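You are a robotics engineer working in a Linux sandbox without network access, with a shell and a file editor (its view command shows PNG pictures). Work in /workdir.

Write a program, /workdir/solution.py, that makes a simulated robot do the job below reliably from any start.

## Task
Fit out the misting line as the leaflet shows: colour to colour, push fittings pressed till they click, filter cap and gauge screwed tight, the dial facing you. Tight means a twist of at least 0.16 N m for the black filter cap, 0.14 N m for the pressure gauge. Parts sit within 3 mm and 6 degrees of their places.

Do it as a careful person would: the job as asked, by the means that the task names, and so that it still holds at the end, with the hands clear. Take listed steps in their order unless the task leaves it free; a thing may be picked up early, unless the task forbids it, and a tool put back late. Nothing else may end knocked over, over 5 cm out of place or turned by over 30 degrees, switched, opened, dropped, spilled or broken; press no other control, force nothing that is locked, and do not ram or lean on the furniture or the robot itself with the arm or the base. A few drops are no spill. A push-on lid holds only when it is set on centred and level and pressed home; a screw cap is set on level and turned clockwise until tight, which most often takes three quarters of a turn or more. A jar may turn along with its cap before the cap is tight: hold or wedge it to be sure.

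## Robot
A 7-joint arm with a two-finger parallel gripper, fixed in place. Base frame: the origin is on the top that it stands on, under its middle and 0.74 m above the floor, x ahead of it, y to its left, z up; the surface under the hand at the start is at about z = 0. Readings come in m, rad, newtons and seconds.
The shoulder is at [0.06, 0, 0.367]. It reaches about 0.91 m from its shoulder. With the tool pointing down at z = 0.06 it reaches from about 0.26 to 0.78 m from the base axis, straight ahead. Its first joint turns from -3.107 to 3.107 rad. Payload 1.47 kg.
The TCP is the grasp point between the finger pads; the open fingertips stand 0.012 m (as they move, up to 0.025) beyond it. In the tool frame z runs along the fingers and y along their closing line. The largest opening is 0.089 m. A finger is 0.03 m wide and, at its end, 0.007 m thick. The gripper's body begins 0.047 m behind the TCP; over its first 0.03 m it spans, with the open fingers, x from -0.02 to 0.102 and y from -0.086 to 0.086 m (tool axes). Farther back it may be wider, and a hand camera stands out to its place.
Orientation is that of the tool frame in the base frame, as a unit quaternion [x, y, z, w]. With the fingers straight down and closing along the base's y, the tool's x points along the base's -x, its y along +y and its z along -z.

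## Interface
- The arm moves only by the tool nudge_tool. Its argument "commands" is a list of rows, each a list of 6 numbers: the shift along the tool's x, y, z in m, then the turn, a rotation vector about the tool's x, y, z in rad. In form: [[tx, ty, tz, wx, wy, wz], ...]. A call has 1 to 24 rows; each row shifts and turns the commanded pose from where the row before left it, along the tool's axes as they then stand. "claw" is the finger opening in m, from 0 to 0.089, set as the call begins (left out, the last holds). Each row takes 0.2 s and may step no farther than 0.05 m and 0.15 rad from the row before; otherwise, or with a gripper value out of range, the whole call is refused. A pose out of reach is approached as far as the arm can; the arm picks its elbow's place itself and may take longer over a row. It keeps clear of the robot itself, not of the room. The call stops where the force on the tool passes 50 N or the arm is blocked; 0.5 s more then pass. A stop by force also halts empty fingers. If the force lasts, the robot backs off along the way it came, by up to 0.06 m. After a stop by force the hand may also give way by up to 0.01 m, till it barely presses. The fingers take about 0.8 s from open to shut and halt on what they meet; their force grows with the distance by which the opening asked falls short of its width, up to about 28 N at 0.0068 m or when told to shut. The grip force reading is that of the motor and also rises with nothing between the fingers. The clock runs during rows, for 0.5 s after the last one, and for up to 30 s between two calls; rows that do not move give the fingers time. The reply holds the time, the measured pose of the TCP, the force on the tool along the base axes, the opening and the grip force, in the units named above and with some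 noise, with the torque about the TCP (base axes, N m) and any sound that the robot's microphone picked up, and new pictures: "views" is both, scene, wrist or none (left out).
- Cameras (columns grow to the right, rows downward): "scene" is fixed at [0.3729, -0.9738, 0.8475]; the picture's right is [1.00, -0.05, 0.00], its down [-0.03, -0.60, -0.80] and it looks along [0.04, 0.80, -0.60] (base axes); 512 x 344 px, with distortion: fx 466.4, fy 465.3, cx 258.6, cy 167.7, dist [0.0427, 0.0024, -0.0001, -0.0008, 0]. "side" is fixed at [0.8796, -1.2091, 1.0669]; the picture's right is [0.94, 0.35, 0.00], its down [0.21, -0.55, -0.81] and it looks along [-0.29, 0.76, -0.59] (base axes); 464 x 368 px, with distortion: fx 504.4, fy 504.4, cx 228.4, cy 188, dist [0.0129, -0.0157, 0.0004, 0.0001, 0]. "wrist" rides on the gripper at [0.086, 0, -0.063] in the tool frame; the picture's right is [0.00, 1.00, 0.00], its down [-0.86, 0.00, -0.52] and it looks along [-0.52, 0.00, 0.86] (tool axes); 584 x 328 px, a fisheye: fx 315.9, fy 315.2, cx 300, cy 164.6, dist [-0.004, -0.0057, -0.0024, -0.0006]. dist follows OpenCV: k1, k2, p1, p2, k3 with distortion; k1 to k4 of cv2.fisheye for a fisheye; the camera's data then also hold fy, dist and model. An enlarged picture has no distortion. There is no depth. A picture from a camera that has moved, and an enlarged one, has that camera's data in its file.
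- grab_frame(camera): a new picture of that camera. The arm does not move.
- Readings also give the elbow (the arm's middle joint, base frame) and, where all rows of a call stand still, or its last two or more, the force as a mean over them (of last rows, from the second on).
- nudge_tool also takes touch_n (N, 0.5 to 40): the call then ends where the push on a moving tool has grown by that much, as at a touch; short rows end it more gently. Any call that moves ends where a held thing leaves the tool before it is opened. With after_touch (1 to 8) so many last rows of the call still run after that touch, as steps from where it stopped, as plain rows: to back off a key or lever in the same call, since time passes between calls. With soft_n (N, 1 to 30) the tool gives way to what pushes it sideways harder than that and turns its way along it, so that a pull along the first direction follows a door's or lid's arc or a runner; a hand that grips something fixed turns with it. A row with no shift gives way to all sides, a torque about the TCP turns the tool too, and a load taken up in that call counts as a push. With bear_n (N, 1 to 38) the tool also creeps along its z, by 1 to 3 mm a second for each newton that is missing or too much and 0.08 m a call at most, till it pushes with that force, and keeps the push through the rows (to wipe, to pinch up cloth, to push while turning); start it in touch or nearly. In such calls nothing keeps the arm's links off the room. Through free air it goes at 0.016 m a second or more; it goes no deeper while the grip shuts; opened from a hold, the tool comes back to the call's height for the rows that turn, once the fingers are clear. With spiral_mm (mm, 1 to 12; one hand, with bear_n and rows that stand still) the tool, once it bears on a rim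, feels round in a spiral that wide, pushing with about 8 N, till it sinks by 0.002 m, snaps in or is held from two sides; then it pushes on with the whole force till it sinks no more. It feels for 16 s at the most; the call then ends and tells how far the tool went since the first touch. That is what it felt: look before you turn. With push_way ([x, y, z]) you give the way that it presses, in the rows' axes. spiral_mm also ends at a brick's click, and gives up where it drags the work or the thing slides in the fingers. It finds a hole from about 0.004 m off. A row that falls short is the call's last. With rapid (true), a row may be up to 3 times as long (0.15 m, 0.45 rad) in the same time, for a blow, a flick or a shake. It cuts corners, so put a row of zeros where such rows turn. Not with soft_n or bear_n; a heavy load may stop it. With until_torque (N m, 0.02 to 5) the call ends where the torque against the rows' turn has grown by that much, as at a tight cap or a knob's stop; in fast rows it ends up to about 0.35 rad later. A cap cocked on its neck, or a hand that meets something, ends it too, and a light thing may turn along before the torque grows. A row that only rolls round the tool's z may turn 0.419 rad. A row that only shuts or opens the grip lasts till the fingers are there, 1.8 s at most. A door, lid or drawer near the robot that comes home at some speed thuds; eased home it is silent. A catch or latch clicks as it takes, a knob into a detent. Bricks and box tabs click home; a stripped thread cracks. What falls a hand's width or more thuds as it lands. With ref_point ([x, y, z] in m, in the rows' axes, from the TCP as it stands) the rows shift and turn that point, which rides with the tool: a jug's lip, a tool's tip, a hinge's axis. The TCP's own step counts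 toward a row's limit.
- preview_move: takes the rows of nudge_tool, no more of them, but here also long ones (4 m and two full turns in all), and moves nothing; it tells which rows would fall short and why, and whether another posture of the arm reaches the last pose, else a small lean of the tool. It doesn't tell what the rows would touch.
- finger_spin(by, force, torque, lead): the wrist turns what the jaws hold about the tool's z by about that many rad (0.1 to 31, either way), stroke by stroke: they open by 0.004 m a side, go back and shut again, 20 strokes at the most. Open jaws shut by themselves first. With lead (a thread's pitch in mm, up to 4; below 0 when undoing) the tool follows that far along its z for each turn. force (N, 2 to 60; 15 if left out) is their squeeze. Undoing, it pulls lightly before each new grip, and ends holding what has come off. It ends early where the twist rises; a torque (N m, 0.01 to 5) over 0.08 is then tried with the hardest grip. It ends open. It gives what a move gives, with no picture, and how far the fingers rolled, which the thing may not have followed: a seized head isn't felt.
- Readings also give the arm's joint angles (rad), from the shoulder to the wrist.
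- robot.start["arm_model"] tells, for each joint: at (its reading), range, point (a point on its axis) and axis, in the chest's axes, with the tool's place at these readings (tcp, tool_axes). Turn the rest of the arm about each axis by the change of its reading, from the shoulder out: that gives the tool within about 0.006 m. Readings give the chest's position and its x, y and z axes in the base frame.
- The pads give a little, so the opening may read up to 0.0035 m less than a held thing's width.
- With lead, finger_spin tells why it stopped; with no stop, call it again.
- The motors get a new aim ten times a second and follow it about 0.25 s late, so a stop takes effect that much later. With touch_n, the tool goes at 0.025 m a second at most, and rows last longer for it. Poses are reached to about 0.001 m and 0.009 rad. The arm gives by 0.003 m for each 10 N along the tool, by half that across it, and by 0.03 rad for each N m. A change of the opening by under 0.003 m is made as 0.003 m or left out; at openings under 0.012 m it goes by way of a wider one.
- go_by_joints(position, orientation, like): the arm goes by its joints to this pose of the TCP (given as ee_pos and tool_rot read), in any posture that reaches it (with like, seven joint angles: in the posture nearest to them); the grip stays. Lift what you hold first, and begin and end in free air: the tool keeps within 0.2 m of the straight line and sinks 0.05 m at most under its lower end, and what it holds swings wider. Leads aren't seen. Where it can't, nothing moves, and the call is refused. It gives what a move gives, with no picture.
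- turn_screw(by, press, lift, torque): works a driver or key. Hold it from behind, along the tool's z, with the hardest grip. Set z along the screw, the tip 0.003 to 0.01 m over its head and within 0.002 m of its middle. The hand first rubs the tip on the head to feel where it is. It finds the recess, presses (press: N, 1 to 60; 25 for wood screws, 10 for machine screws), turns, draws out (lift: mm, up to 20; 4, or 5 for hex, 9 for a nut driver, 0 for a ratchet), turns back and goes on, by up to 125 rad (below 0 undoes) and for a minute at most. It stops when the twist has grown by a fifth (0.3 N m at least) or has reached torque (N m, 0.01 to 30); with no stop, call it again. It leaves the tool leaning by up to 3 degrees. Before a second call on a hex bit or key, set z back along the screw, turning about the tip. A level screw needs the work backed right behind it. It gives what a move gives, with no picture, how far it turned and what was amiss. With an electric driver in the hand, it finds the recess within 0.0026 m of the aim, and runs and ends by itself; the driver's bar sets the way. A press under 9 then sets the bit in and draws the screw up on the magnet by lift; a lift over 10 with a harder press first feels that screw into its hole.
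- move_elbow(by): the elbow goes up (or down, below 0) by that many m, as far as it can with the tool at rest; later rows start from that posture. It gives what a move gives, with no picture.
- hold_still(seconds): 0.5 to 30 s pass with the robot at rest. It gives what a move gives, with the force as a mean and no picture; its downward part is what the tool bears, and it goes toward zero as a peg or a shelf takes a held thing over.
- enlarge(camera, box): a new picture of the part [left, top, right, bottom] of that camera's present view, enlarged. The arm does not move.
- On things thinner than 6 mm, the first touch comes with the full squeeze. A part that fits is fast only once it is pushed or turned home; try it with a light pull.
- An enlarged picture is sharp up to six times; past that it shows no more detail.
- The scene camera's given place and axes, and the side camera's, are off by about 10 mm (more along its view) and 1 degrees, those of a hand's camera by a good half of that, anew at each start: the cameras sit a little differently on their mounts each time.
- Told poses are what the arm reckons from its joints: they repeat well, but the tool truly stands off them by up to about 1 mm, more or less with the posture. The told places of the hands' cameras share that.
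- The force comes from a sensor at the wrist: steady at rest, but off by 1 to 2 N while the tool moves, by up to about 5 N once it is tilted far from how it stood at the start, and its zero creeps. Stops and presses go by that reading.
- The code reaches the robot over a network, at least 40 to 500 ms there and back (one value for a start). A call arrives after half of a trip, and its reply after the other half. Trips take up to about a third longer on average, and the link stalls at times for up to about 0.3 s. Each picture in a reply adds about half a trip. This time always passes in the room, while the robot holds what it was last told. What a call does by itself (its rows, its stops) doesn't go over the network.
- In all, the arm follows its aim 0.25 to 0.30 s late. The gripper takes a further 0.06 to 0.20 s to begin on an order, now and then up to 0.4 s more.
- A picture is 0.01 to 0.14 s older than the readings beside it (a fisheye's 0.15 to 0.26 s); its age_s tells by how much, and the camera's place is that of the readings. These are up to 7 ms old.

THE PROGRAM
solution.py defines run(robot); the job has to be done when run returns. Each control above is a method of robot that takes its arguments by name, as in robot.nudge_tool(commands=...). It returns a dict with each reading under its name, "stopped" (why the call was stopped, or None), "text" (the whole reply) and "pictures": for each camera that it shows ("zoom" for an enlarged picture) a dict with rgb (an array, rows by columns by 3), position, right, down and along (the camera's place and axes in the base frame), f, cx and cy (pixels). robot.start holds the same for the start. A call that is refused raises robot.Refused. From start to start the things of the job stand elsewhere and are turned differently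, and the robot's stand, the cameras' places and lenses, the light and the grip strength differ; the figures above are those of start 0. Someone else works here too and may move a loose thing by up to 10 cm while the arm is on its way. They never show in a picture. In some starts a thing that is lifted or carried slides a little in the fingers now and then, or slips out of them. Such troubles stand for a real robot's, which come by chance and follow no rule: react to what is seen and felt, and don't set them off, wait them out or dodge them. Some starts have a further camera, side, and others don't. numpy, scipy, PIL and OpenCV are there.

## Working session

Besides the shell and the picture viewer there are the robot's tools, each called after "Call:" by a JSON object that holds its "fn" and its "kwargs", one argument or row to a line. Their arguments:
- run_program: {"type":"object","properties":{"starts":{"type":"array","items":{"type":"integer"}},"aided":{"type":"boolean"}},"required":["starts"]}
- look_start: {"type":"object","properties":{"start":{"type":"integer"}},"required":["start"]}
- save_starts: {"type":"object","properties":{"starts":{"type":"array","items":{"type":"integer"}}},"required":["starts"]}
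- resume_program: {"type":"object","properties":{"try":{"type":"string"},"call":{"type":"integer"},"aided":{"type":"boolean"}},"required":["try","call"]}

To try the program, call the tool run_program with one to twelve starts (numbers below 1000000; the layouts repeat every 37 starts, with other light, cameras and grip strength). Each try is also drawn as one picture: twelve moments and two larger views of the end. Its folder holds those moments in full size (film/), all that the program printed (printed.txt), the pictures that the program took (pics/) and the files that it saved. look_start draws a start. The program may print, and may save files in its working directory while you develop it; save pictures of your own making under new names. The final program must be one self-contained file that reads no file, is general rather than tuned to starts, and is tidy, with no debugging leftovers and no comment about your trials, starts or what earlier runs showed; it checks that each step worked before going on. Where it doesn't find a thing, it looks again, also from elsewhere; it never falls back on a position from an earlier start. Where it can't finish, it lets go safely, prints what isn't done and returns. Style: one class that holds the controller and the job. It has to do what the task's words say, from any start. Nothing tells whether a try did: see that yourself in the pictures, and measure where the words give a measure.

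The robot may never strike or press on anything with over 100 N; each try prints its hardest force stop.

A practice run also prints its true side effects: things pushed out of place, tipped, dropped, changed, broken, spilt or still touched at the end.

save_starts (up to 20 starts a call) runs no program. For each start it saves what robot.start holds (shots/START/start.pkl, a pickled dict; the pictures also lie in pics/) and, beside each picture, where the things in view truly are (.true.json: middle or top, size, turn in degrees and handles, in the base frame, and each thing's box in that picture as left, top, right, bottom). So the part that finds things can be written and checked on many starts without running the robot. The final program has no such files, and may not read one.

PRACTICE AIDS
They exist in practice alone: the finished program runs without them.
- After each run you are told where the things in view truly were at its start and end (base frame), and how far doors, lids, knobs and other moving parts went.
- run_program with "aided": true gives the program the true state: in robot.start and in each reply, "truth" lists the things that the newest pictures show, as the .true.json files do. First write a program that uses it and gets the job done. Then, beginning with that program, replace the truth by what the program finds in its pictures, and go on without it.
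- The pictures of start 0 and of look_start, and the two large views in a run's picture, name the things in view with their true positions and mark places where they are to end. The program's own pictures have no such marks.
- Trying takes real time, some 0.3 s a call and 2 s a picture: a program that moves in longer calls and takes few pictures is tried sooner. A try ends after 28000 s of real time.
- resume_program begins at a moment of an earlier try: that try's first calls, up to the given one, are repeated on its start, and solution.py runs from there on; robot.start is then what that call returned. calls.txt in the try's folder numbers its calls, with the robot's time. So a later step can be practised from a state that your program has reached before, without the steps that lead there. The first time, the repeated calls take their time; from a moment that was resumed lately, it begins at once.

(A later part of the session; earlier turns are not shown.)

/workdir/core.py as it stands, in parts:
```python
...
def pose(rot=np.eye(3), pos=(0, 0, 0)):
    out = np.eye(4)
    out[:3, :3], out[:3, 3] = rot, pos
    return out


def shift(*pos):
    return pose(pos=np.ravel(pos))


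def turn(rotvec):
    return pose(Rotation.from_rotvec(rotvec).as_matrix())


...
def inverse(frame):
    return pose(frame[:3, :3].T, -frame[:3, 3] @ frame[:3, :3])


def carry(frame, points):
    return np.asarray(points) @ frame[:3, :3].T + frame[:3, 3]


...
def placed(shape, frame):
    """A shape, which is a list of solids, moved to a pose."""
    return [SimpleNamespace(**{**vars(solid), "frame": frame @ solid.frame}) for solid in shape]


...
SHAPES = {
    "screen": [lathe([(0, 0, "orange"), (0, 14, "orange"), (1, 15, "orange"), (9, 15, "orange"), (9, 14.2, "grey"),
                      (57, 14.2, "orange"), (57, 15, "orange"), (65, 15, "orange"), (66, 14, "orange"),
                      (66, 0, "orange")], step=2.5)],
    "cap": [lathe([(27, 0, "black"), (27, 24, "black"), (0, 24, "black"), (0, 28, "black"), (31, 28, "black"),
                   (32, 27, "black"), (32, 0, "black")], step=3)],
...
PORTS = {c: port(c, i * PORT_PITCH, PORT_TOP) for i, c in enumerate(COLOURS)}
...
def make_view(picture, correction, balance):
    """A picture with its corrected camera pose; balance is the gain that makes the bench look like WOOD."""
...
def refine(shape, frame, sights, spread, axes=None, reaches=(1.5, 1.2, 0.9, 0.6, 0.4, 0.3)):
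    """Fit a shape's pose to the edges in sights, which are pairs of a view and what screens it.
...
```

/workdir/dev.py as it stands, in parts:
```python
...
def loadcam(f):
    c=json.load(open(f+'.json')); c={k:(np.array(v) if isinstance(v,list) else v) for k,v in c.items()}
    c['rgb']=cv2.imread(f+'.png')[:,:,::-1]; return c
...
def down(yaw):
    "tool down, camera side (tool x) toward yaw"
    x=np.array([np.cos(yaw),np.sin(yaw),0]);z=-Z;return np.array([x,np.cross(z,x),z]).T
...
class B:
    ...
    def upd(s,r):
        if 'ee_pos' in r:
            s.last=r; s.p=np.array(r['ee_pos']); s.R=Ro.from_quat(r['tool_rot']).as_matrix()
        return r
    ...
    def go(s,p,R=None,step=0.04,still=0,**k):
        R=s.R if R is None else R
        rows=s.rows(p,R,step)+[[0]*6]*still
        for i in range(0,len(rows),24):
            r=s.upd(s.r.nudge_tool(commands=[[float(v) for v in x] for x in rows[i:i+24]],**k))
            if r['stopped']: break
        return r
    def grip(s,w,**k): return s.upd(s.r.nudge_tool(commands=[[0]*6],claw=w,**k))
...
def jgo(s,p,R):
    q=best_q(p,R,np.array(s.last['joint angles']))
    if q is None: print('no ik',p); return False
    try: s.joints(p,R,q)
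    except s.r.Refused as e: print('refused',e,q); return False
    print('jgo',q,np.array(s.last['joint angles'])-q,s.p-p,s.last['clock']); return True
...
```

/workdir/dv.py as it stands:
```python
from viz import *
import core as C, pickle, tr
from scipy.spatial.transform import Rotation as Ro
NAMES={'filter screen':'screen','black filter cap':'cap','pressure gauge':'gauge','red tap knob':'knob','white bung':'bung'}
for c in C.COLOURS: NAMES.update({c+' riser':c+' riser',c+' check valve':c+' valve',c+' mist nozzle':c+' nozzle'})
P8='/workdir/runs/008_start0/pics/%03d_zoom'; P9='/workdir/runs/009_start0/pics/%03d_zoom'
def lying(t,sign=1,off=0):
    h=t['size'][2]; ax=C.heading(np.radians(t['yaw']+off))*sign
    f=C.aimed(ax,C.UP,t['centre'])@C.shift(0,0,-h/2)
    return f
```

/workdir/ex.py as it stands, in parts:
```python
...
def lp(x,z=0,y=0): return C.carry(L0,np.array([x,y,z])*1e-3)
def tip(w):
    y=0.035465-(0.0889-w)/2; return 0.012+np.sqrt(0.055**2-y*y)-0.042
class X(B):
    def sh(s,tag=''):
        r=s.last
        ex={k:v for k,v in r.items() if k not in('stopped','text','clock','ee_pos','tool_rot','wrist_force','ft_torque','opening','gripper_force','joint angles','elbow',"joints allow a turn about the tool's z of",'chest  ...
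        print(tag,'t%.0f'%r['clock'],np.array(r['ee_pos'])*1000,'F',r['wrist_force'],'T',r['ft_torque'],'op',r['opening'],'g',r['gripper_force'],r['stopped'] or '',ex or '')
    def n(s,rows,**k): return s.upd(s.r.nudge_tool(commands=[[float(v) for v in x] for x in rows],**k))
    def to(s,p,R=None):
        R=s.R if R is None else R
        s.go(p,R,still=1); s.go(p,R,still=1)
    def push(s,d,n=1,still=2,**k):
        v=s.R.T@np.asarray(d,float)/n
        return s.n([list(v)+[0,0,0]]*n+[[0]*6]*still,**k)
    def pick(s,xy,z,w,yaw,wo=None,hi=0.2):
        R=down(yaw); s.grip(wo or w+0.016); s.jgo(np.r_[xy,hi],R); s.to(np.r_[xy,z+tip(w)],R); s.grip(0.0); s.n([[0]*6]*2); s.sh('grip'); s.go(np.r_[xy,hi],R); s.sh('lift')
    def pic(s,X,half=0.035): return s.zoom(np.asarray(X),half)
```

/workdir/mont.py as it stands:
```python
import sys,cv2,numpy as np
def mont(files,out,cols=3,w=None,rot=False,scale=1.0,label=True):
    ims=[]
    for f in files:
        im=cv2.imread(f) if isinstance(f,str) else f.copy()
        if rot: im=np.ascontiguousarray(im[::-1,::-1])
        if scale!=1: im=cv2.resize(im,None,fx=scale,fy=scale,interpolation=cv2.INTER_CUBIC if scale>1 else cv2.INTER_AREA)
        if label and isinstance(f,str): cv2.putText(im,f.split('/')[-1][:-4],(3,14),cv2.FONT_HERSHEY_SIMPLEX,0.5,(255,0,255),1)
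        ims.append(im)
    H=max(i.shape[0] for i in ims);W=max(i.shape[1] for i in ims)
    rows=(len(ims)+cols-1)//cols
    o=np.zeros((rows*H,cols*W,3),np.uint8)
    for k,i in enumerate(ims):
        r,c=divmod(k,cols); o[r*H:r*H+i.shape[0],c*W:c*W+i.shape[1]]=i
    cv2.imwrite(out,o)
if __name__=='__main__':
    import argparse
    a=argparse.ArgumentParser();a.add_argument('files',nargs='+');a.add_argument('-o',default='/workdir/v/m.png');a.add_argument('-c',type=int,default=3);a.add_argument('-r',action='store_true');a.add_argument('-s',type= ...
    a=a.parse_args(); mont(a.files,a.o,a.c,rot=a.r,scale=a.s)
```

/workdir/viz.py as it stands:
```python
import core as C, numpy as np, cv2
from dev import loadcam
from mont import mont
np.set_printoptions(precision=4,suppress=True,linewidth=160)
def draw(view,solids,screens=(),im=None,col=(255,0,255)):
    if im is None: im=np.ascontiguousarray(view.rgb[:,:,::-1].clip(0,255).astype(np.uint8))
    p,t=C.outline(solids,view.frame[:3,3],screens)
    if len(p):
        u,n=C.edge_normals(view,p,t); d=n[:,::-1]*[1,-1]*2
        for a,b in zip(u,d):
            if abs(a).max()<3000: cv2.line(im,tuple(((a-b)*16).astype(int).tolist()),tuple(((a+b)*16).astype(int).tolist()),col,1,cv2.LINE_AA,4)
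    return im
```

View /workdir/v/a.png

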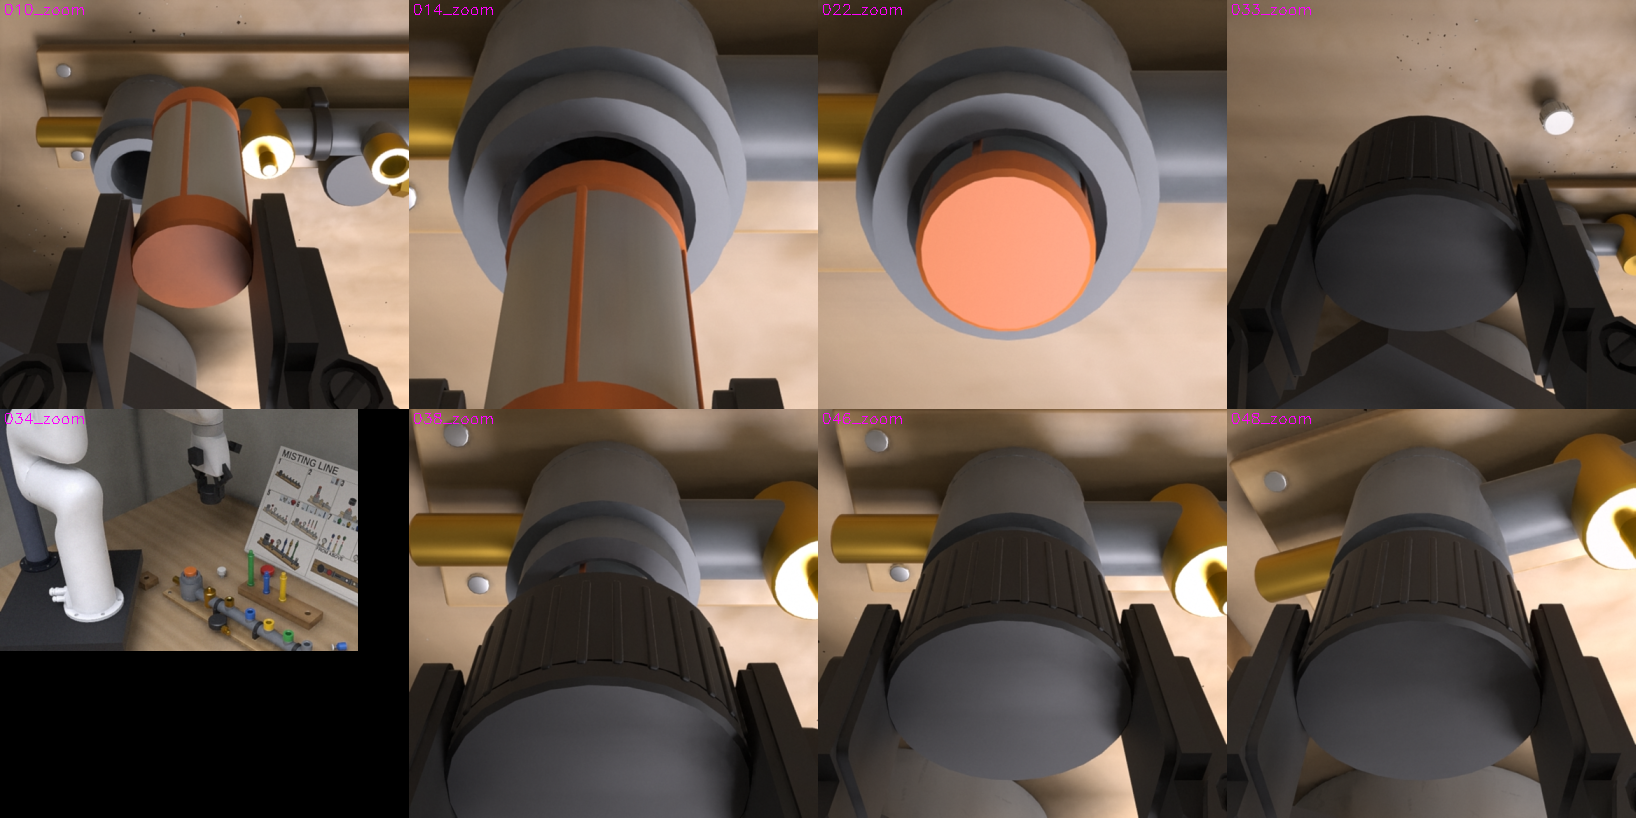

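```bash
cd /workdir && cat runs/011_start0/pics/014_zoom.json; echo; cat > t6.py <<'E'
from dv import *
import time
cor,L=pickle.load(open('cal2.pkl','rb'))
P='runs/011_start0/pics/%03d_zoom'
MOUNT=C.pose(np.array([[0,1,0],[-.8556,0,-.5177],[-.5177,0,.8556]]).T,[0.0855,-0.0003,-0.0628])
ims=[]
for i,n,off in((10,'screen',.0807),(14,'screen',.0807),(33,'cap',.0337),(38,'cap',.0337),(46,'cap',.0337)):
    v=C.make_view(loadcam(P%i),cor,np.ones(3,np.float32))
    tool=v.told@C.inverse(MOUNT)
    g=tool@C.shift(0,0,off)@C.turn(np.pi*C.EAST)
    t0=time.time()
    f,sup=C.refine(C.SHAPES[n],g,[(v,[])],[.002,.002,.002,.03,.03,0])
    print(n,'tool',tool[:3,3],tool[:3,2],'part',f[:3,3],f[:3,2],'inhand',(C.inverse(tool)@f)[:3,3],(C.inverse(tool)@f)[:3,2],sup,time.time()-t0)
    im=draw(v,C.placed(C.SHAPES[n],f))
    b,sup=C.refine([C.PORTS['bowl']],L,[(v,C.placed(C.SHAPES[n],f))],[.002,.002,.002,0,0,0])
    print('  bowl',C.carry(b,[-.195,0,.075]),C.carry(L,[-.195,0,.075]),sup)
    ims.append(draw(v,C.placed([C.PORTS['bowl']],b),C.placed(C.SHAPES[n],f),im=im,col=(0,255,0)))
mont(ims,'v/a.png',3)
E
python3 t6.py
```

```text
{"position": [0.3214, 0.2017, 0.2219], "right": [0.7075, -0.7067, 0.0014], "down": [-0.6028, -0.6025, 0.5231], "along": [-0.3688, -0.371, -0.8522], "f": 1373.1, "cx": 291.8, "cy": 324.6, "age_s": 0.16}
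screen tool [0.3224 0.1624 0.2   ] [ 0.0034  0.0008 -1.    ] part [0.3222 0.1618 0.1194] [-0.0044  0.003   1.    ] inhand [-0.0009  0.0001  0.0806] [ 0.002  -0.0034 -1.0001] 0.85330176 0.0218048095703125
  bowl [0.2602 0.1401 0.0745] [0.2602 0.1401 0.075 ] 0.7437302
screen tool [0.261  0.1406 0.1596] [-0.0035 -0.0055 -1.    ] part [0.2602 0.1394 0.0788] [0.0006 0.0084 1.    ] inhand [-0.0009  0.0002  0.0809] [ 0.     -0.0041 -1.0001] 0.93325514 0.01829385757446289
  bowl [0.2603 0.1396 0.0744] [0.2602 0.1401 0.075 ] 0.85126317
cap tool [0.3111 0.3474 0.1997] [ 0.0017 -0.0015 -1.    ] part [0.3106 0.3471 0.1657] [ 0.0022 -0.0027  1.    ] inhand [-0.0005 -0.0003  0.034 ] [-0.0002  0.0058 -1.    ] 0.7823901 0.01598215103149414
  bowl [0.2605 0.1398 0.0741] [0.2602 0.1401 0.075 ] 0.170362
cap tool [0.2603 0.1399 0.1329] [ 0.0039  0.0019 -1.    ] part [0.2598 0.1397 0.0986] [-0.0031 -0.0102  1.    ] inhand [-0.0006 -0.0003  0.0343] [-0.0053  0.0065 -1.    ] 0.8255006 0.014142990112304688
  bowl [0.2599 0.1397 0.0747] [0.2602 0.1401 0.075 ] 0.77039653
cap tool [0.2602 0.1401 0.1059] [ 0.0031  0.0022 -1.    ] part [0.2599 0.1399 0.0719] [-0.0014  0.0001  1.    ] inhand [-0.0005 -0.0001  0.034 ] [ 0.0027 -0.0004 -1.0001] 0.7422711 0.015717506408691406
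  bowl [0.2598 0.1399 0.0746] [0.2602 0.1401 0.075 ] 0.84932536
```

View /workdir/v/a.png

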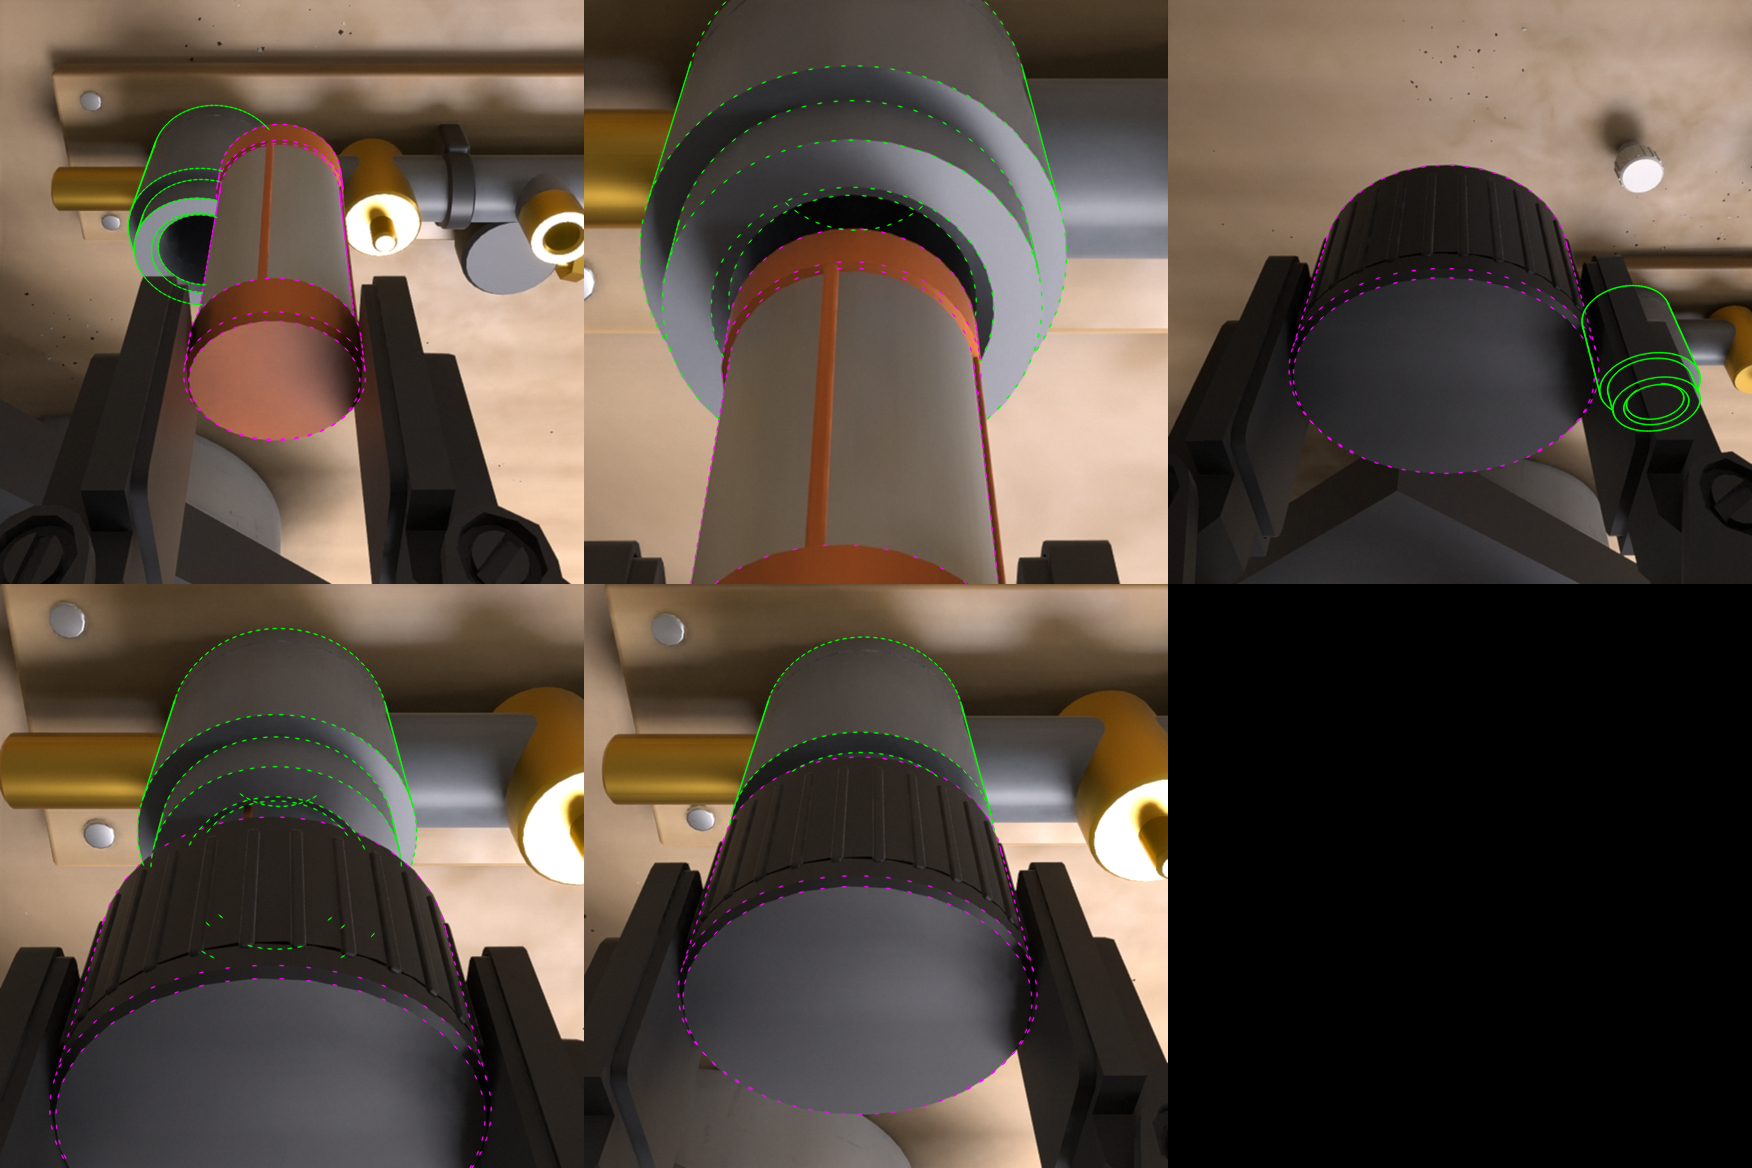

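```bash
cd /workdir && cat > solution.py <<'E'
import sys; sys.path.insert(0,'/workdir')
from ex import *
def run(robot):
    s=X(robot); off=0.012+tip(.056)
    s.n([[0]*6]*2)
    for i in range(12):
        s.n([[0,0,0,0,0,0.1]]*3+[[0]*6]*2,bear_n=6,until_torque=0.25); s.sh('turn %.2f bottom=%.1f'%(np.arctan2(s.R[1,0],s.R[0,0]),(s.p[2]-off)*1000))
        if s.last['stopped'] or s.last["joints allow a turn about the tool's z of"][0]<0.4: break
    for i in range(3):
        s.upd(robot.finger_spin(by=6,force=25,torque=0.25,lead=3)); s.sh('spin %.2f bottom=%.1f'%(np.arctan2(s.R[1,0],s.R[0,0]),(s.p[2]-off)*1000))
        if 'twist' in s.last['text']: break
    print(s.last['text']);s.pic(lp(-195,75),0.05)
    s.grip(0.075); s.push([0,0,0.08],2)
    # tracking test
    T=C.pose(down(np.pi/4),lp(55,200)); s.jgo(T[:3,3],T[:3,:3])
    def st(d,n=1,still=0,tag=''):
        nonlocal T
        v=T[:3,:3].T@np.array(d)*1e-3/n
        s.n([list(v)+[0,0,0]]*n+[[0]*6]*still); T=C.shift(np.array(d)*1e-3)@T
        print(d,n,still,'err',((s.p-T[:3,3])*1000).round(1),(Ro.from_matrix(s.R@T[:3,:3].T).as_rotvec()*1000).round(0),s.last['joint angles'])
    st([0,0,0]);st([0,0,0],1,10)
    for i in range(3): st([0,0,-5])
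    st([0,0,0],1,10)
    for i in range(2): st([0,0,5])
    for i in range(5): st([0.3,0,0])
    for i in range(5): st([0,0.3,0])
    for i in range(3): st([0,-0.5,-3])
    for i in range(3): st([0,0,-1])
E
```

```text
(no output)
```

Call:
{"fn": "resume_program", "kwargs": {
  "try": "011_start0",
  "call": 39,
  "aided": true
}}

```text
start 0: the program ran to its end; ended at 178 s after 42 calls; force stops 0; side effects: none; picture: runs/012_start0/film.png
truly, at the start (base frame, m): filter screen middle [0.322, 0.163, 0.033], turned -127.0 degrees; black filter cap middle [0.311, 0.347, 0.016], turned 86.0 degrees; pressure gauge middle [0.331, 0.011, 0.021], turned -148.0 degrees; red tap knob middle [0.452, 0.231, 0.013], turned -164.0 degrees; white bung middle [0.333, 0.232, 0.013], turned 130.0 degrees; blue riser middle [0.443, 0.13, 0.046], turned -43.0 degrees; yellow riser middle [0.48, 0.096, 0.056], turned -43.0 degrees; green riser middle [0.407, 0.164, 0.066], turned -43.0 degrees; blue check valve middle [0.429, -0.239, 0.013], turned 124.0 degrees; yellow check valve middle [0.625, -0.143, 0.013], turned -10.0 degrees; green check valve middle [0.545, -0.236, 0.013], turned -113.0 degrees; blue mist nozzle middle [0.591, -0.06, 0.009], turned -174.0 degrees; yellow mist nozzle middle [0.71, 0.003, 0.009], turned 9.0 degrees; green mist nozzle middle [0.661, -0.053, 0.009], turned 119.0 degrees; riser holder middle [0.473, 0.103, 0.011], turned -43.0 degrees; misting leaflet middle [0.612, 0.272, 0.133], turned -45.0 degrees
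truly, at the end (base frame, m): filter screen middle [0.26, 0.14, 0.055], turned -115.0 degrees; black filter cap middle [0.26, 0.14, 0.079], turned 90.0 degrees; pressure gauge middle [0.331, 0.011, 0.021], turned -148.0 degrees; red tap knob middle [0.452, 0.231, 0.013], turned -164.0 degrees; white bung middle [0.333, 0.232, 0.013], turned 130.0 degrees; blue riser middle [0.443, 0.13, 0.046], turned -43.0 degrees; yellow riser middle [0.48, 0.096, 0.056], turned -43.0 degrees; green riser middle [0.407, 0.164, 0.066], turned -43.0 degrees; blue check valve middle [0.429, -0.239, 0.013], turned 124.0 degrees; yellow check valve middle [0.625, -0.143, 0.013], turned -10.0 degrees; green check valve middle [0.545, -0.236, 0.013], turned -113.0 degrees; blue mist nozzle middle [0.591, -0.06, 0.009], turned -174.0 degrees; yellow mist nozzle middle [0.71, 0.003, 0.009], turned 9.0 degrees; green mist nozzle middle [0.661, -0.053, 0.009], turned 119.0 degrees; riser holder middle [0.473, 0.103, 0.011], turned -43.0 degrees; misting leaflet middle [0.612, 0.272, 0.133], turned -45.0 degrees
0, 0, 0] 1 0 err [-0.1 -0.   0.5] [ 1.  3. -6.] [-0.017, -0.087, -0.08, 2.543, -0.01, 0.689, -0.871]
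[0, 0, 0] 1 10 err [-0.1  0.1  0.5] [ 1.  3. -4.] [-0.017, -0.089, -0.08, 2.543, -0.01, 0.689, -0.871]
[0, 0, -5] 1 0 err [ 0.3 -0.  -0.1] [ 1.  3. -6.] [-0.017, -0.073, -0.08, 2.546, -0.009, 0.672, -0.871]
[0, 0, -5] 1 0 err [-0.5 -0.  -0.1] [ 1.  3. -6.] [-0.017, -0.063, -0.08, 2.553, -0.007, 0.653, -0.873]
[0, 0, -5] 1 0 err [-0.1  0.1  0.8] [ 1.  3. -6.] [-0.017, -0.051, -0.08, 2.555, -0.007, 0.641, -0.874]
[0, 0, 0] 1 10 err [-0.1  0.1  0.8] [ 1.  3. -6.] [-0.017, -0.051, -0.08, 2.555, -0.007, 0.639, -0.874]
[0, 0, 5] 1 0 err [-0.1 -0.2  0.2] [ 1.  3. -6.] [-0.017, -0.063, -0.08, 2.552, -0.007, 0.654, -0.873]
[0, 0, 5] 1 0 err [-0.2 -0.3  0.7] [ 1.  3. -6.] [-0.017, -0.077, -0.08, 2.548, -0.009, 0.672, -0.871]
[0.3, 0, 0] 1 0 err [-0.6 -0.3  0.4] [ 1.  3. -6.] [-0.017, -0.075, -0.08, 2.548, -0.009, 0.672, -0.871]
[0.3, 0, 0] 1 0 err [ 0.2 -0.1  0.3] [ 1.  3. -6.] [-0.017, -0.072, -0.08, 2.545, -0.009, 0.672, -0.873]
[0.3, 0, 0] 1 0 err [-0.1 -0.1  0.4] [ 1.  3. -6.] [-0.017, -0.073, -0.08, 2.545, -0.009, 0.672, -0.873]
[0.3, 0, 0] 1 0 err [-0.4 -0.1  0.4] [-1.  2. -4.] [-0.017, -0.073, -0.08, 2.545, -0.009, 0.672, -0.873]
[0.3, 0, 0] 1 0 err [ 0.1 -0.3  0.3] [ 1.  3. -6.] [-0.017, -0.07, -0.08, 2.541, -0.009, 0.672, -0.873]
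[0, 0.3, 0] 1 0 err [ 0.2 -0.7  0.4] [ 1.  3. -6.] [-0.017, -0.07, -0.08, 2.541, -0.009, 0.672, -0.873]
[0, 0.3, 0] 1 0 err [0.2 0.2 0.3] [-1.  2. -4.] [-0.016, -0.07, -0.079, 2.541, -0.009, 0.672, -0.869]
[0, 0.3, 0] 1 0 err [ 0.2 -0.1  0.3] [ 1.  3. -4.] [-0.017, -0.07, -0.079, 2.541, -0.009, 0.672, -0.869]
[0, 0.3, 0] 1 0 err [ 0.2 -0.4  0.3] [ 0.  4. -6.] [-0.017, -0.07, -0.079, 2.541, -0.009, 0.672, -0.869]
[0, 0.3, 0] 1 0 err [0.3 0.4 0.2] [-1.  2. -3.] [-0.016, -0.07, -0.077, 2.543, -0.009, 0.672, -0.867]
[0, -0.5, -3] 1 0 err [ 0.3 -0.2  0.1] [ 1.  3. -6.] [-0.017, -0.061, -0.079, 2.545, -0.007, 0.661, -0.871]
[0, -0.5, -3] 1 0 err [-0.3  0.1  0.1] [-1.  2. -6.] [-0.016, -0.056, -0.079, 2.55, -0.007, 0.651, -0.871]
[0, -0.5, -3] 1 0 err [-0.7 -0.2 -0.3] [ 1.  3. -6.] [-0.017, -0.047, -0.08, 2.552, -0.005, 0.641, -0.874]
[0, 0, -1] 1 0 err [ 0.4 -0.2 -0.2] [ 1.  3. -6.] [-0.017, -0.042, -0.08, 2.55, -0.005, 0.637, -0.874]
[0, 0, -1] 1 0 err [-0.6 -0.4 -0.1] [-1.  2. -6.] [-0.017, -0.042, -0.08, 2.553, -0.005, 0.634, -0.874]
[0, 0, -1] 1 0 err [-0.3 -0.3 -0.1] [-1.  2. -6.] [-0.017, -0.038, -0.08, 2.553, -0.005, 0.63, -0.874]
```

```bash
cd /workdir && head -36 runs/012_start0/printed.txt | cut -c1-330
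```

```text
turn 0.18 bottom=72.3 t50 [260.3 140.  105.9] F [-2.1, -1.2, 6.8] T [-0.01, 0.02, 0.04] op 0.0556 g 27.6  {'mean force': [-2.62, -0.83, 6.27]}
turn -0.12 bottom=72.2 t52 [260.3 140.  105.8] F [-1.1, -1.2, 3.7] T [0.02, -0.01, 0.02] op 0.0556 g 27.7  {'mean force': [-1.15, -2.08, 4.71]}
turn -0.42 bottom=72.0 t54 [260.3 140.  105.6] F [-1.5, -4.6, 8.3] T [-0.02, 0.01, 0.05] op 0.0556 g 27.9  {'mean force': [-0.82, -4.09, 5.93]}
turn -0.72 bottom=71.4 t55 [260.1 139.8 105. ] F [-0.8, -3.0, 4.6] T [-0.23, 0.03, 0.01] op 0.0556 g 27.6  {'mean force': [-1.73, -2.7, 6.09]}
turn -1.02 bottom=71.2 t57 [260.1 139.7 104.8] F [-3.0, -1.9, 5.1] T [-0.21, -0.05, 0.02] op 0.0556 g 27.9  {'mean force': [-2.87, -1.82, 5.15]}
turn -1.32 bottom=71.1 t58 [260.1 139.7 104.7] F [-2.2, -2.7, 5.3] T [-0.01, 0.01, 0.04] op 0.0556 g 27.0  {'mean force': [-2.38, -3.08, 5.56]}
turn -1.62 bottom=70.9 t60 [260.  139.7 104.5] F [-2.7, -2.8, 5.4] T [0.03, -0.01, 0.02] op 0.0556 g 28.2  {'mean force': [-2.82, -2.71, 5.36]}
turn -1.92 bottom=71.2 t62 [259.9 139.8 104.8] F [-1.7, -3.8, 5.5] T [0.15, 0.23, 0.04] op 0.0556 g 27.4  {'mean force': [-2.46, -3.68, 6.57]}
turn -2.22 bottom=71.0 t64 [259.9 139.8 104.6] F [-3.2, -3.5, 6.6] T [0.08, 0.21, 0.01] op 0.0556 g 28.1  {'mean force': [-2.59, -3.12, 5.3]}
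turn -2.52 bottom=70.9 t65 [259.8 139.8 104.5] F [-2.1, -3.6, 5.7] T [0.01, 0.12, 0.02] op 0.0556 g 27.2  {'mean force': [-2.98, -3.92, 6.86]}
spin -2.24 bottom=67.7 t93 [260.  139.7 101.3] F [-0.1, -0.1, 0.2] T [0.02, -0.01, 0.0] op 0.0692 g 0.0  {'mean force': [-0.22, -0.1, 0.18], 'fingers rolled': 6.004, 'strokes': 3}
spin -1.97 bottom=65.3 t122 [260.  140.1  98.9] F [0.0, -0.2, 0.2] T [0.02, 0.01, 0.0] op 0.0692 g 0.1  {'mean force': [-0.03, -0.22, 0.17], 'fingers rolled': 6.004, 'strokes': 3}
spin -1.27 bottom=63.9 t147 [260.2 139.7  97.5] F [-0.1, -0.3, 0.0] T [0.04, -0.01, 0.0] op 0.0692 g 0.0 the twist at the wrist rose to the torque asked for {'mean force': [-0.21, 0.05, -0.11], 'fingers rolled': 2.67, 'strokes': 3}
clock: 146.9
ee_pos: [0.2602, 0.1397, 0.0975]
tool_rot: [0.806, -0.591, -0.002, 0.001]
wrist_force: [-0.1, -0.3, 0.0]
mean force: [-0.21, 0.05, -0.11]
ft_torque: [0.04, -0.01, 0.0]
opening: 0.0692
gripper_force: 0.0
joint angles: [0.201, -0.11, 0.49, 3.032, 0.253, 0.216, 1.705]
elbow: [0.0679, 0.0271, 0.6628]
chest position: [-0.0001, 0.0001, 0.3671]
chest axes: [[1.0, 0.0, 0.0], [0.0, 1.0, 0.0], [0.0, 0.0, 1.0]]
fingers rolled: 2.67
strokes: 3
stopped: the twist at the wrist rose to the torque asked for
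jgo [-0.0972 -0.0883  0.0002  2.5467  0.      0.6833 -0.8824] [ 0.0802  0.0013 -0.0802 -0.0037 -0.01    0.0057  0.0114] [-0.0001 -0.      0.0006] 153.2
[0, 0, 0] 1 0 err [-0.1 -0.   0.5] [ 1.  3. -6.] [-0.017, -0.087, -0.08, 2.543, -0.01, 0.689, -0.871]
[0, 0, 0] 1 10 err [-0.1  0.1  0.5] [ 1.  3. -4.] [-0.017, -0.089, -0.08, 2.543, -0.01, 0.689, -0.871]
[0, 0, -5] 1 0 err [ 0.3 -0.  -0.1] [ 1.  3. -6.] [-0.017, -0.073, -0.08, 2.546, -0.009, 0.672, -0.871]
[0, 0, -5] 1 0 err [-0.5 -0.  -0.1] [ 1.  3. -6.] [-0.017, -0.063, -0.08, 2.553, -0.007, 0.653, -0.873]
[0, 0, -5] 1 0 err [-0.1  0.1  0.8] [ 1.  3. -6.] [-0.017, -0.051, -0.08, 2.555, -0.007, 0.641, -0.874]
[0, 0, 0] 1 10 err [-0.1  0.1  0.8] [ 1.  3. -6.] [-0.017, -0.051, -0.08, 2.555, -0.007, 0.639, -0.874]
[0, 0, 5] 1 0 err [-0.1 -0.2  0.2] [ 1.  3. -6.] [-0.017, -0.063, -0.08, 2.552, -0.007, 0.654, -0.873]
```

```bash
cd /workdir && cat >> ex.py <<'E'
def brief(s,tag):
    r=s.last; ex={k:v for k,v in r.items() if k not in('stopped','text','clock','ee_pos','tool_rot','wrist_force','ft_torque','opening','gripper_force','joint angles','elbow',"joints allow a turn about the tool's z of",'chest position','chest axes','truth','pictures','arm_model','mean force') and not k.startswith('stopped')}
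    print(tag,np.array(r['ee_pos'])*1000,r.get('mean force',r['wrist_force']),r['ft_torque'],r['opening'],(r['stopped'] or '')[:60],ex or '')
X.b=brief
E
cat > solution.py <<'E'
import sys; sys.path.insert(0,'/workdir')
from ex import *
def run(robot):
    s=X(robot); yaw=np.pi/4; R=down(yaw)
    for name,xy,z0,zt,w,x,rim,seat in (('knob',[0.4525,0.2308],0,0.012,0.036,-130,69,58),('bung',[0.3335,0.2322],0,0.013,0.022,160,66,54),('blue',[0.4432,0.1299],0.009,0.055,0.017,0,66,53)):
        s.pick(xy,zt,w,yaw,hi=0.22); off=s.last and zt-z0+tip(w)
        b=lp(x); s.go(np.r_[b[:2],0.22],R); s.to(np.r_[b[:2],rim/1000+0.002+off],R); s.b(name+' above'); s.pic(lp(x,rim),0.03)
        for i in range(14):
            s.push([0,0,-0.002]); s.b('cmd %d bot %.1f'%(rim-2*i,(s.p[2]-off)*1000))
            if s.last['mean force'][2]>38 or s.last['stopped']: break
        s.pic(lp(x,rim),0.03)
        f=s.last['mean force'][2]
        s.push([0,0,f*0.0003]); s.b('relax')
        s.push([0,0,0.0015]); s.b('pull')
        s.push([0,0,-0.001]);
        s.grip(w+0.016); s.go(np.r_[b[:2],0.22],R); s.pic(lp(x,rim),0.03)
E
```

```text
(no output)
```

Call:
{"fn": "run_program", "kwargs": {
  "starts": [0],
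  "aided": true
}}

```text
start 0: the program ran to its end; ended at 120 s after 95 calls; force stops 2, the hardest at 74 N; side effects: none; picture: runs/013_start0/film.png
truly, at the start (base frame, m): filter screen middle [0.322, 0.163, 0.033], turned -127.0 degrees; black filter cap middle [0.311, 0.347, 0.016], turned 86.0 degrees; pressure gauge middle [0.331, 0.011, 0.021], turned -148.0 degrees; red tap knob middle [0.452, 0.231, 0.013], turned -164.0 degrees; white bung middle [0.333, 0.232, 0.013], turned 130.0 degrees; blue riser middle [0.443, 0.13, 0.046], turned -43.0 degrees; yellow riser middle [0.48, 0.096, 0.056], turned -43.0 degrees; green riser middle [0.407, 0.164, 0.066], turned -43.0 degrees; blue check valve middle [0.429, -0.239, 0.013], turned 124.0 degrees; yellow check valve middle [0.625, -0.143, 0.013], turned -10.0 degrees; green check valve middle [0.545, -0.236, 0.013], turned -113.0 degrees; blue mist nozzle middle [0.591, -0.06, 0.009], turned -174.0 degrees; yellow mist nozzle middle [0.71, 0.003, 0.009], turned 9.0 degrees; green mist nozzle middle [0.661, -0.053, 0.009], turned 119.0 degrees; riser holder middle [0.473, 0.103, 0.011], turned -43.0 degrees; misting leaflet middle [0.612, 0.272, 0.133], turned -45.0 degrees
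truly, at the end (base frame, m): filter screen middle [0.322, 0.163, 0.033], turned -127.0 degrees; black filter cap middle [0.311, 0.347, 0.016], turned 86.0 degrees; pressure gauge middle [0.331, 0.011, 0.021], turned -148.0 degrees; red tap knob middle [0.403, 0.258, 0.013], turned -167.0 degrees; white bung middle [0.511, -0.111, 0.067], turned 128.0 degrees; blue riser middle [0.443, 0.131, 0.046], turned -43.0 degrees; yellow riser middle [0.479, 0.096, 0.056], turned -43.0 degrees; green riser middle [0.408, 0.165, 0.066], turned -43.0 degrees; blue check valve middle [0.429, -0.239, 0.013], turned 124.0 degrees; yellow check valve middle [0.625, -0.143, 0.013], turned -10.0 degrees; green check valve middle [0.545, -0.236, 0.013], turned -113.0 degrees; blue mist nozzle middle [0.591, -0.06, 0.009], turned -174.0 degrees; yellow mist nozzle middle [0.71, 0.003, 0.009], turned 9.0 degrees; green mist nozzle middle [0.661, -0.053, 0.009], turned 119.0 degrees; riser holder middle [0.472, 0.104, 0.011], turned -43.0 degrees; misting leaflet middle [0.612, 0.272, 0.133], turned -45.0 degrees
[-0.0293  0.0008  0.0305 -0.0008 -0.0002  0.0014  0.0027] [-0.0001  0.0001 -0.0001] 84.8
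grip t90 [446.5 132.   88. ] F [-0.2, -0.1, -0.1] T [0.01, -0.03, -0.02] op 0.0192 g 0.1  {'mean force': [-0.12, -0.02, -0.08], 'stops so far': '2, the hardest at 74 N'}
lift t91 [442.7 130.2 220.2] F [-0.2, 0.1, 0.0] T [-0.02, -0.02, 0.0] op 0.0192 g 0.2  {'stops so far': '2, the hardest at 74 N'}
blue above [398.4   2.6 139.1] [0.0, 0.0, 0.2] [0.0, -0.01, -0.01] 0.0192  {'stops so far': '2, the hardest at 74 N'}
cmd 66 bot 66.0 [398.6   2.5 137. ] [0.0, 0.08, -0.12] [-0.01, -0.01, 0.01] 0.0192  {'stops so far': '2, the hardest at 74 N'}
cmd 64 bot 63.8 [398.5   2.3 134.8] [0.12, -0.1, 0.15] [0.02, 0.03, 0.01] 0.0192  {'stops so far': '2, the hardest at 74 N'}
cmd 62 bot 61.7 [398.5   2.6 132.7] [0.06, -0.17, 0.02] [0.03, 0.01, 0.0] 0.0192  {'stops so far': '2, the hardest at 74 N'}
cmd 60 bot 59.6 [398.6   2.3 130.6] [-0.05, -0.04, 0.12] [0.02, 0.0, -0.01] 0.0192  {'stops so far': '2, the hardest at 74 N'}
cmd 58 bot 57.6 [398.7   2.5 128.6] [-0.01, -0.06, 0.04] [0.01, 0.0, 0.0] 0.0192  {'stops so far': '2, the hardest at 74 N'}
cmd 56 bot 55.4 [398.5   2.2 126.4] [-0.01, -0.18, 0.04] [0.03, 0.03, 0.0] 0.0192  {'stops so far': '2, the hardest at 74 N'}
cmd 54 bot 54.5 [398.4   2.3 125.5] [-0.03, -0.04, 0.02] [0.01, 0.0, -0.01] 0.0192  {'stops so far': '2, the hardest at 74 N'}
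cmd 52 bot 51.9 [398.2   2.6 122.9] [0.12, -0.06, 0.24] [0.0, 0.03, 0.01] 0.0192  {'stops so far': '2, the hardest at 74 N'}
cmd 50 bot 49.8 [398.3   2.4 120.8] [0.25, 0.15, 0.21] [-0.02, 0.03, 0.01] 0.0192  {'stops so far': '2, the hardest at 74 N'}
cmd 48 bot 47.8 [398.1   2.5 118.8] [-0.04, 0.0, 0.19] [-0.03, -0.02, 0.0] 0.0192  {'stops so far': '2, the hardest at 74 N'}
cmd 46 bot 45.7 [398.5   2.6 116.7] [0.2, -0.08, 0.15] [0.0, 0.04, 0.0] 0.0192  {'stops so far': '2, the hardest at 74 N'}
cmd 44 bot 43.6 [398.3   2.6 114.6] [-0.01, -0.07, -0.06] [0.01, 0.01, -0.01] 0.0192  {'stops so far': '2, the hardest at 74 N'}
cmd 42 bot 41.7 [398.4   2.6 112.7] [0.05, 0.1, 0.07] [-0.01, 0.0, -0.01] 0.0192  {'stops so far': '2, the hardest at 74 N'}
cmd 40 bot 39.7 [398.3   2.4 110.7] [-0.06, -0.23, -0.11] [0.04, -0.01, 0.0] 0.0192  {'stops so far': '2, the hardest at 74 N'}
relax [398.3   2.4 110.7] [-0.07, -0.23, -0.08] [0.04, 0.0, 0.0] 0.0192  {'stops so far': '2, the hardest at 74 N'}
pull [398.2   2.6 112.6] [0.1, -0.12, 0.11] [0.02, 0.02, 0.0] 0.0192  {'stops so far': '2, the hardest at 74 N'}
```

```bash
cd /workdir && grep -v -E "jgo|lift|grip" runs/013_start0/printed.txt | cut -c1-200 | head -40
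```

```text
knob above [305.6  93.8 107. ] [0.2, 0.0, -0.1] [0.0, 0.02, -0.01] 0.0  {'stops so far': '1, the hardest at 55 N'}
cmd 69 bot 69.3 [305.6  93.8 105.6] [0.03, -0.01, 0.04] [0.0, 0.0, 0.0] 0.0  {'stops so far': '1, the hardest at 55 N'}
cmd 67 bot 67.1 [306.   93.9 103.4] [-0.05, 0.01, 0.11] [0.0, -0.03, 0.0] 0.0  {'stops so far': '1, the hardest at 55 N'}
cmd 65 bot 65.2 [306.   93.8 101.5] [0.07, -0.12, 0.17] [0.03, 0.02, 0.0] 0.0  {'stops so far': '1, the hardest at 55 N'}
cmd 63 bot 63.0 [305.9  94.1  99.3] [-0.18, 0.08, 0.0] [-0.03, -0.02, 0.0] 0.0  {'stops so far': '1, the hardest at 55 N'}
cmd 61 bot 61.0 [306.1  93.8  97.3] [-0.06, 0.11, 0.0] [-0.03, -0.01, 0.0] 0.0  {'stops so far': '1, the hardest at 55 N'}
cmd 59 bot 58.9 [306.   93.9  95.2] [-0.05, 0.08, 0.06] [0.01, -0.02, -0.01] 0.0  {'stops so far': '1, the hardest at 55 N'}
cmd 57 bot 57.0 [306.1  93.8  93.3] [0.09, -0.09, 0.19] [0.0, 0.02, -0.01] 0.0  {'stops so far': '1, the hardest at 55 N'}
cmd 55 bot 56.9 [306.   93.7  93.2] [-1.72, -0.86, 6.5] [0.0, 0.09, -0.01] 0.0  {'stops so far': '1, the hardest at 55 N'}
cmd 53 bot 56.9 [306.1  93.8  93.2] [-3.79, -1.54, 13.12] [-0.02, 0.15, -0.01] 0.0  {'stops so far': '1, the hardest at 55 N'}
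cmd 51 bot 56.9 [306.1  93.8  93.2] [-5.96, -2.16, 19.99] [-0.01, 0.21, -0.02] 0.0  {'stops so far': '1, the hardest at 55 N'}
cmd 49 bot 56.9 [306.1  93.8  93.2] [-8.01, -2.71, 26.65] [-0.04, 0.27, -0.02] 0.0  {'stops so far': '1, the hardest at 55 N'}
cmd 47 bot 56.9 [306.1  93.7  93.2] [-10.13, -3.27, 33.21] [-0.05, 0.31, -0.02] 0.0  {'stops so far': '1, the hardest at 55 N'}
cmd 45 bot 56.9 [306.1  93.7  93.2] [-12.27, -3.76, 40.17] [-0.06, 0.36, -0.01] 0.0  {'stops so far': '1, the hardest at 55 N'}
relax [306.3  93.8  93.3] [0.15, -0.02, 1.15] [0.0, 0.02, 0.0] 0.0  {'stops so far': '1, the hardest at 55 N'}
pull [306.   93.9  95.3] [0.22, -0.05, 0.1] [0.03, 0.05, -0.01] 0.0  {'stops so far': '1, the hardest at 55 N'}
bung above [ 511.9 -110.6  105.8] [0.0, 0.0, 0.0] [0.01, 0.01, -0.01] 0.0221  {'stops so far': '1, the hardest at 55 N'}
cmd 66 bot 66.9 [ 511.7 -110.5  104.9] [0.03, 0.11, -0.04] [0.0, -0.02, 0.01] 0.0221  {'stops so far': '1, the hardest at 55 N'}
cmd 64 bot 64.7 [ 511.7 -110.5  102.7] [-0.29, 0.15, 0.14] [0.02, 0.03, 0.01] 0.0221  {'stops so far': '1, the hardest at 55 N'}
cmd 62 bot 64.2 [ 512.3 -110.4  102.2] [-0.77, 0.26, 3.34] [0.01, 0.06, 0.01] 0.0221  {'stops so far': '1, the hardest at 55 N'}
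cmd 60 bot 64.1 [ 512.4 -110.4  102.1] [-4.29, 1.1, 9.52] [0.04, 0.18, 0.01] 0.0221  {'stops so far': '1, the hardest at 55 N'}
cmd 58 bot 64.1 [ 512.4 -110.4  102.1] [-6.67, 1.75, 14.52] [0.04, 0.22, 0.0] 0.0221  {'stops so far': '1, the hardest at 55 N'}
cmd 56 bot 64.1 [ 512.5 -110.4  102.1] [-8.91, 2.4, 19.23] [0.05, 0.3, 0.0] 0.0221  {'stops so far': '1, the hardest at 55 N'}
cmd 54 bot 64.0 [ 512.5 -110.3  102. ] [-11.03, 3.02, 23.73] [0.06, 0.37, -0.01] 0.0221  {'stops so far': '1, the hardest at 55 N'}
cmd 52 bot 58.6 [ 512.5 -109.9   96.6] [-9.67, 4.19, 22.86] [0.13, 0.24, 0.01] 0.0221  {'stops so far': '1, the hardest at 55 N'}
cmd 50 bot 58.5 [ 512.7 -109.9   96.5] [-8.8, 3.3, 19.03] [0.13, 0.33, 0.01] 0.0221  {'stops so far': '1, the hardest at 55 N'}
cmd 48 bot 58.1 [ 512.7 -109.9   96.1] [-8.8, 3.85, 22.02] [0.09, 0.34, 0.01] 0.0221  {'stops so far': '1, the hardest at 55 N'}
cmd 46 bot 54.0 [ 512.7 -109.7   92. ] [-7.76, 3.88, 19.04] [0.15, 0.22, 0.0] 0.0221  {'heard': 'snap', 'stops so far': '1, the hardest at 55 N'}
cmd 44 bot 54.0 [ 512.7 -109.8   92. ] [-9.62, 4.28, 23.03] [0.18, 0.27, 0.01] 0.0221  {'stops so far': '1, the hardest at 55 N'}
cmd 42 bot 53.9 [ 512.7 -109.8   91.9] [-10.9, 4.61, 25.86] [0.19, 0.27, 0.01] 0.0221  {'stops so far': '1, the hardest at 55 N'}
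cmd 40 bot 52.9 [ 512.4 -109.9   90.9] [-12.78, 4.92, 29.12] [0.17, 0.31, 0.02] 0.0216  {'stops so far': '1, the hardest at 55 N'}
relax [ 512.3 -109.8   90.8] [-3.29, 2.38, 9.14] [0.16, 0.11, -0.02] 0.0216  {'stops so far': '1, the hardest at 55 N'}
pull [ 512.3 -109.8   90.8] [-3.03, 2.01, 5.32] [0.14, 0.05, -0.02] 0.0216  {'stops so far': '1, the hardest at 55 N'}
blue above [398.4   2.6 139.1] [0.0, 0.0, 0.2] [0.0, -0.01, -0.01] 0.0192  {'stops so far': '2, the hardest at 74 N'}
cmd 66 bot 66.0 [398.6   2.5 137. ] [0.0, 0.08, -0.12] [-0.01, -0.01, 0.01] 0.0192  {'stops so far': '2, the hardest at 74 N'}
cmd 64 bot 63.8 [398.5   2.3 134.8] [0.12, -0.1, 0.15] [0.02, 0.03, 0.01] 0.0192  {'stops so far': '2, the hardest at 74 N'}
cmd 62 bot 61.7 [398.5   2.6 132.7] [0.06, -0.17, 0.02] [0.03, 0.01, 0.0] 0.0192  {'stops so far': '2, the hardest at 74 N'}
cmd 60 bot 59.6 [398.6   2.3 130.6] [-0.05, -0.04, 0.12] [0.02, 0.0, -0.01] 0.0192  {'stops so far': '2, the hardest at 74 N'}
cmd 58 bot 57.6 [398.7   2.5 128.6] [-0.01, -0.06, 0.04] [0.01, 0.0, 0.0] 0.0192  {'stops so far': '2, the hardest at 74 N'}
cmd 56 bot 55.4 [398.5   2.2 126.4] [-0.01, -0.18, 0.04] [0.03, 0.03, 0.0] 0.0192  {'stops so far': '2, the hardest at 74 N'}
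```

```bash
cd /workdir && P=runs/008_start0/pics; python3 mont.py $P/055_zoom.png $P/058_zoom.png $P/063_zoom.png $P/066_zoom.png $P/070_zoom.png -o v/a.png -c 3 -s 1.1; for i in 056 059 064 067; do cat $P/${i}_wrist.json | cut -c1-170; echo; done;  cat $P/055_zoom.json
```

```text
{"position": [0.5058, -0.2992, 0.4628], "right": [-0.0003, -1.0, 0.0006], "down": [-0.8561, 0.0006, 0.5167], "along": [-0.5167, -0.0003, -0.8561], "f": 315.9, "cx": 300.0

{"position": [0.5057, -0.2992, 0.4627], "right": [-0.0003, -1.0, 0.0006], "down": [-0.8561, 0.0006, 0.5168], "along": [-0.5168, -0.0003, -0.8561], "f": 315.9, "cx": 300.0

{"position": [0.4208, -0.3856, 0.4628], "right": [-1.0, -0.0033, -0.0009], "down": [-0.0032, 0.8553, 0.5183], "along": [-0.0009, 0.5183, -0.8553], "f": 315.9, "cx": 300.0

{"position": [0.4208, -0.3856, 0.4627], "right": [-1.0, -0.0033, -0.0009], "down": [-0.0033, 0.8553, 0.5183], "along": [-0.0009, 0.5183, -0.8553], "f": 315.9, "cx": 300.0

{"position": [0.3729, -0.9738, 0.8475], "right": [0.9989, -0.0469, 0.0], "down": [-0.0281, -0.5981, -0.8009], "along": [0.0375, 0.8001, -0.5987], "f": 949.9, "cx": 236.8, "cy": 310.2, "age_s": 0.041}
```

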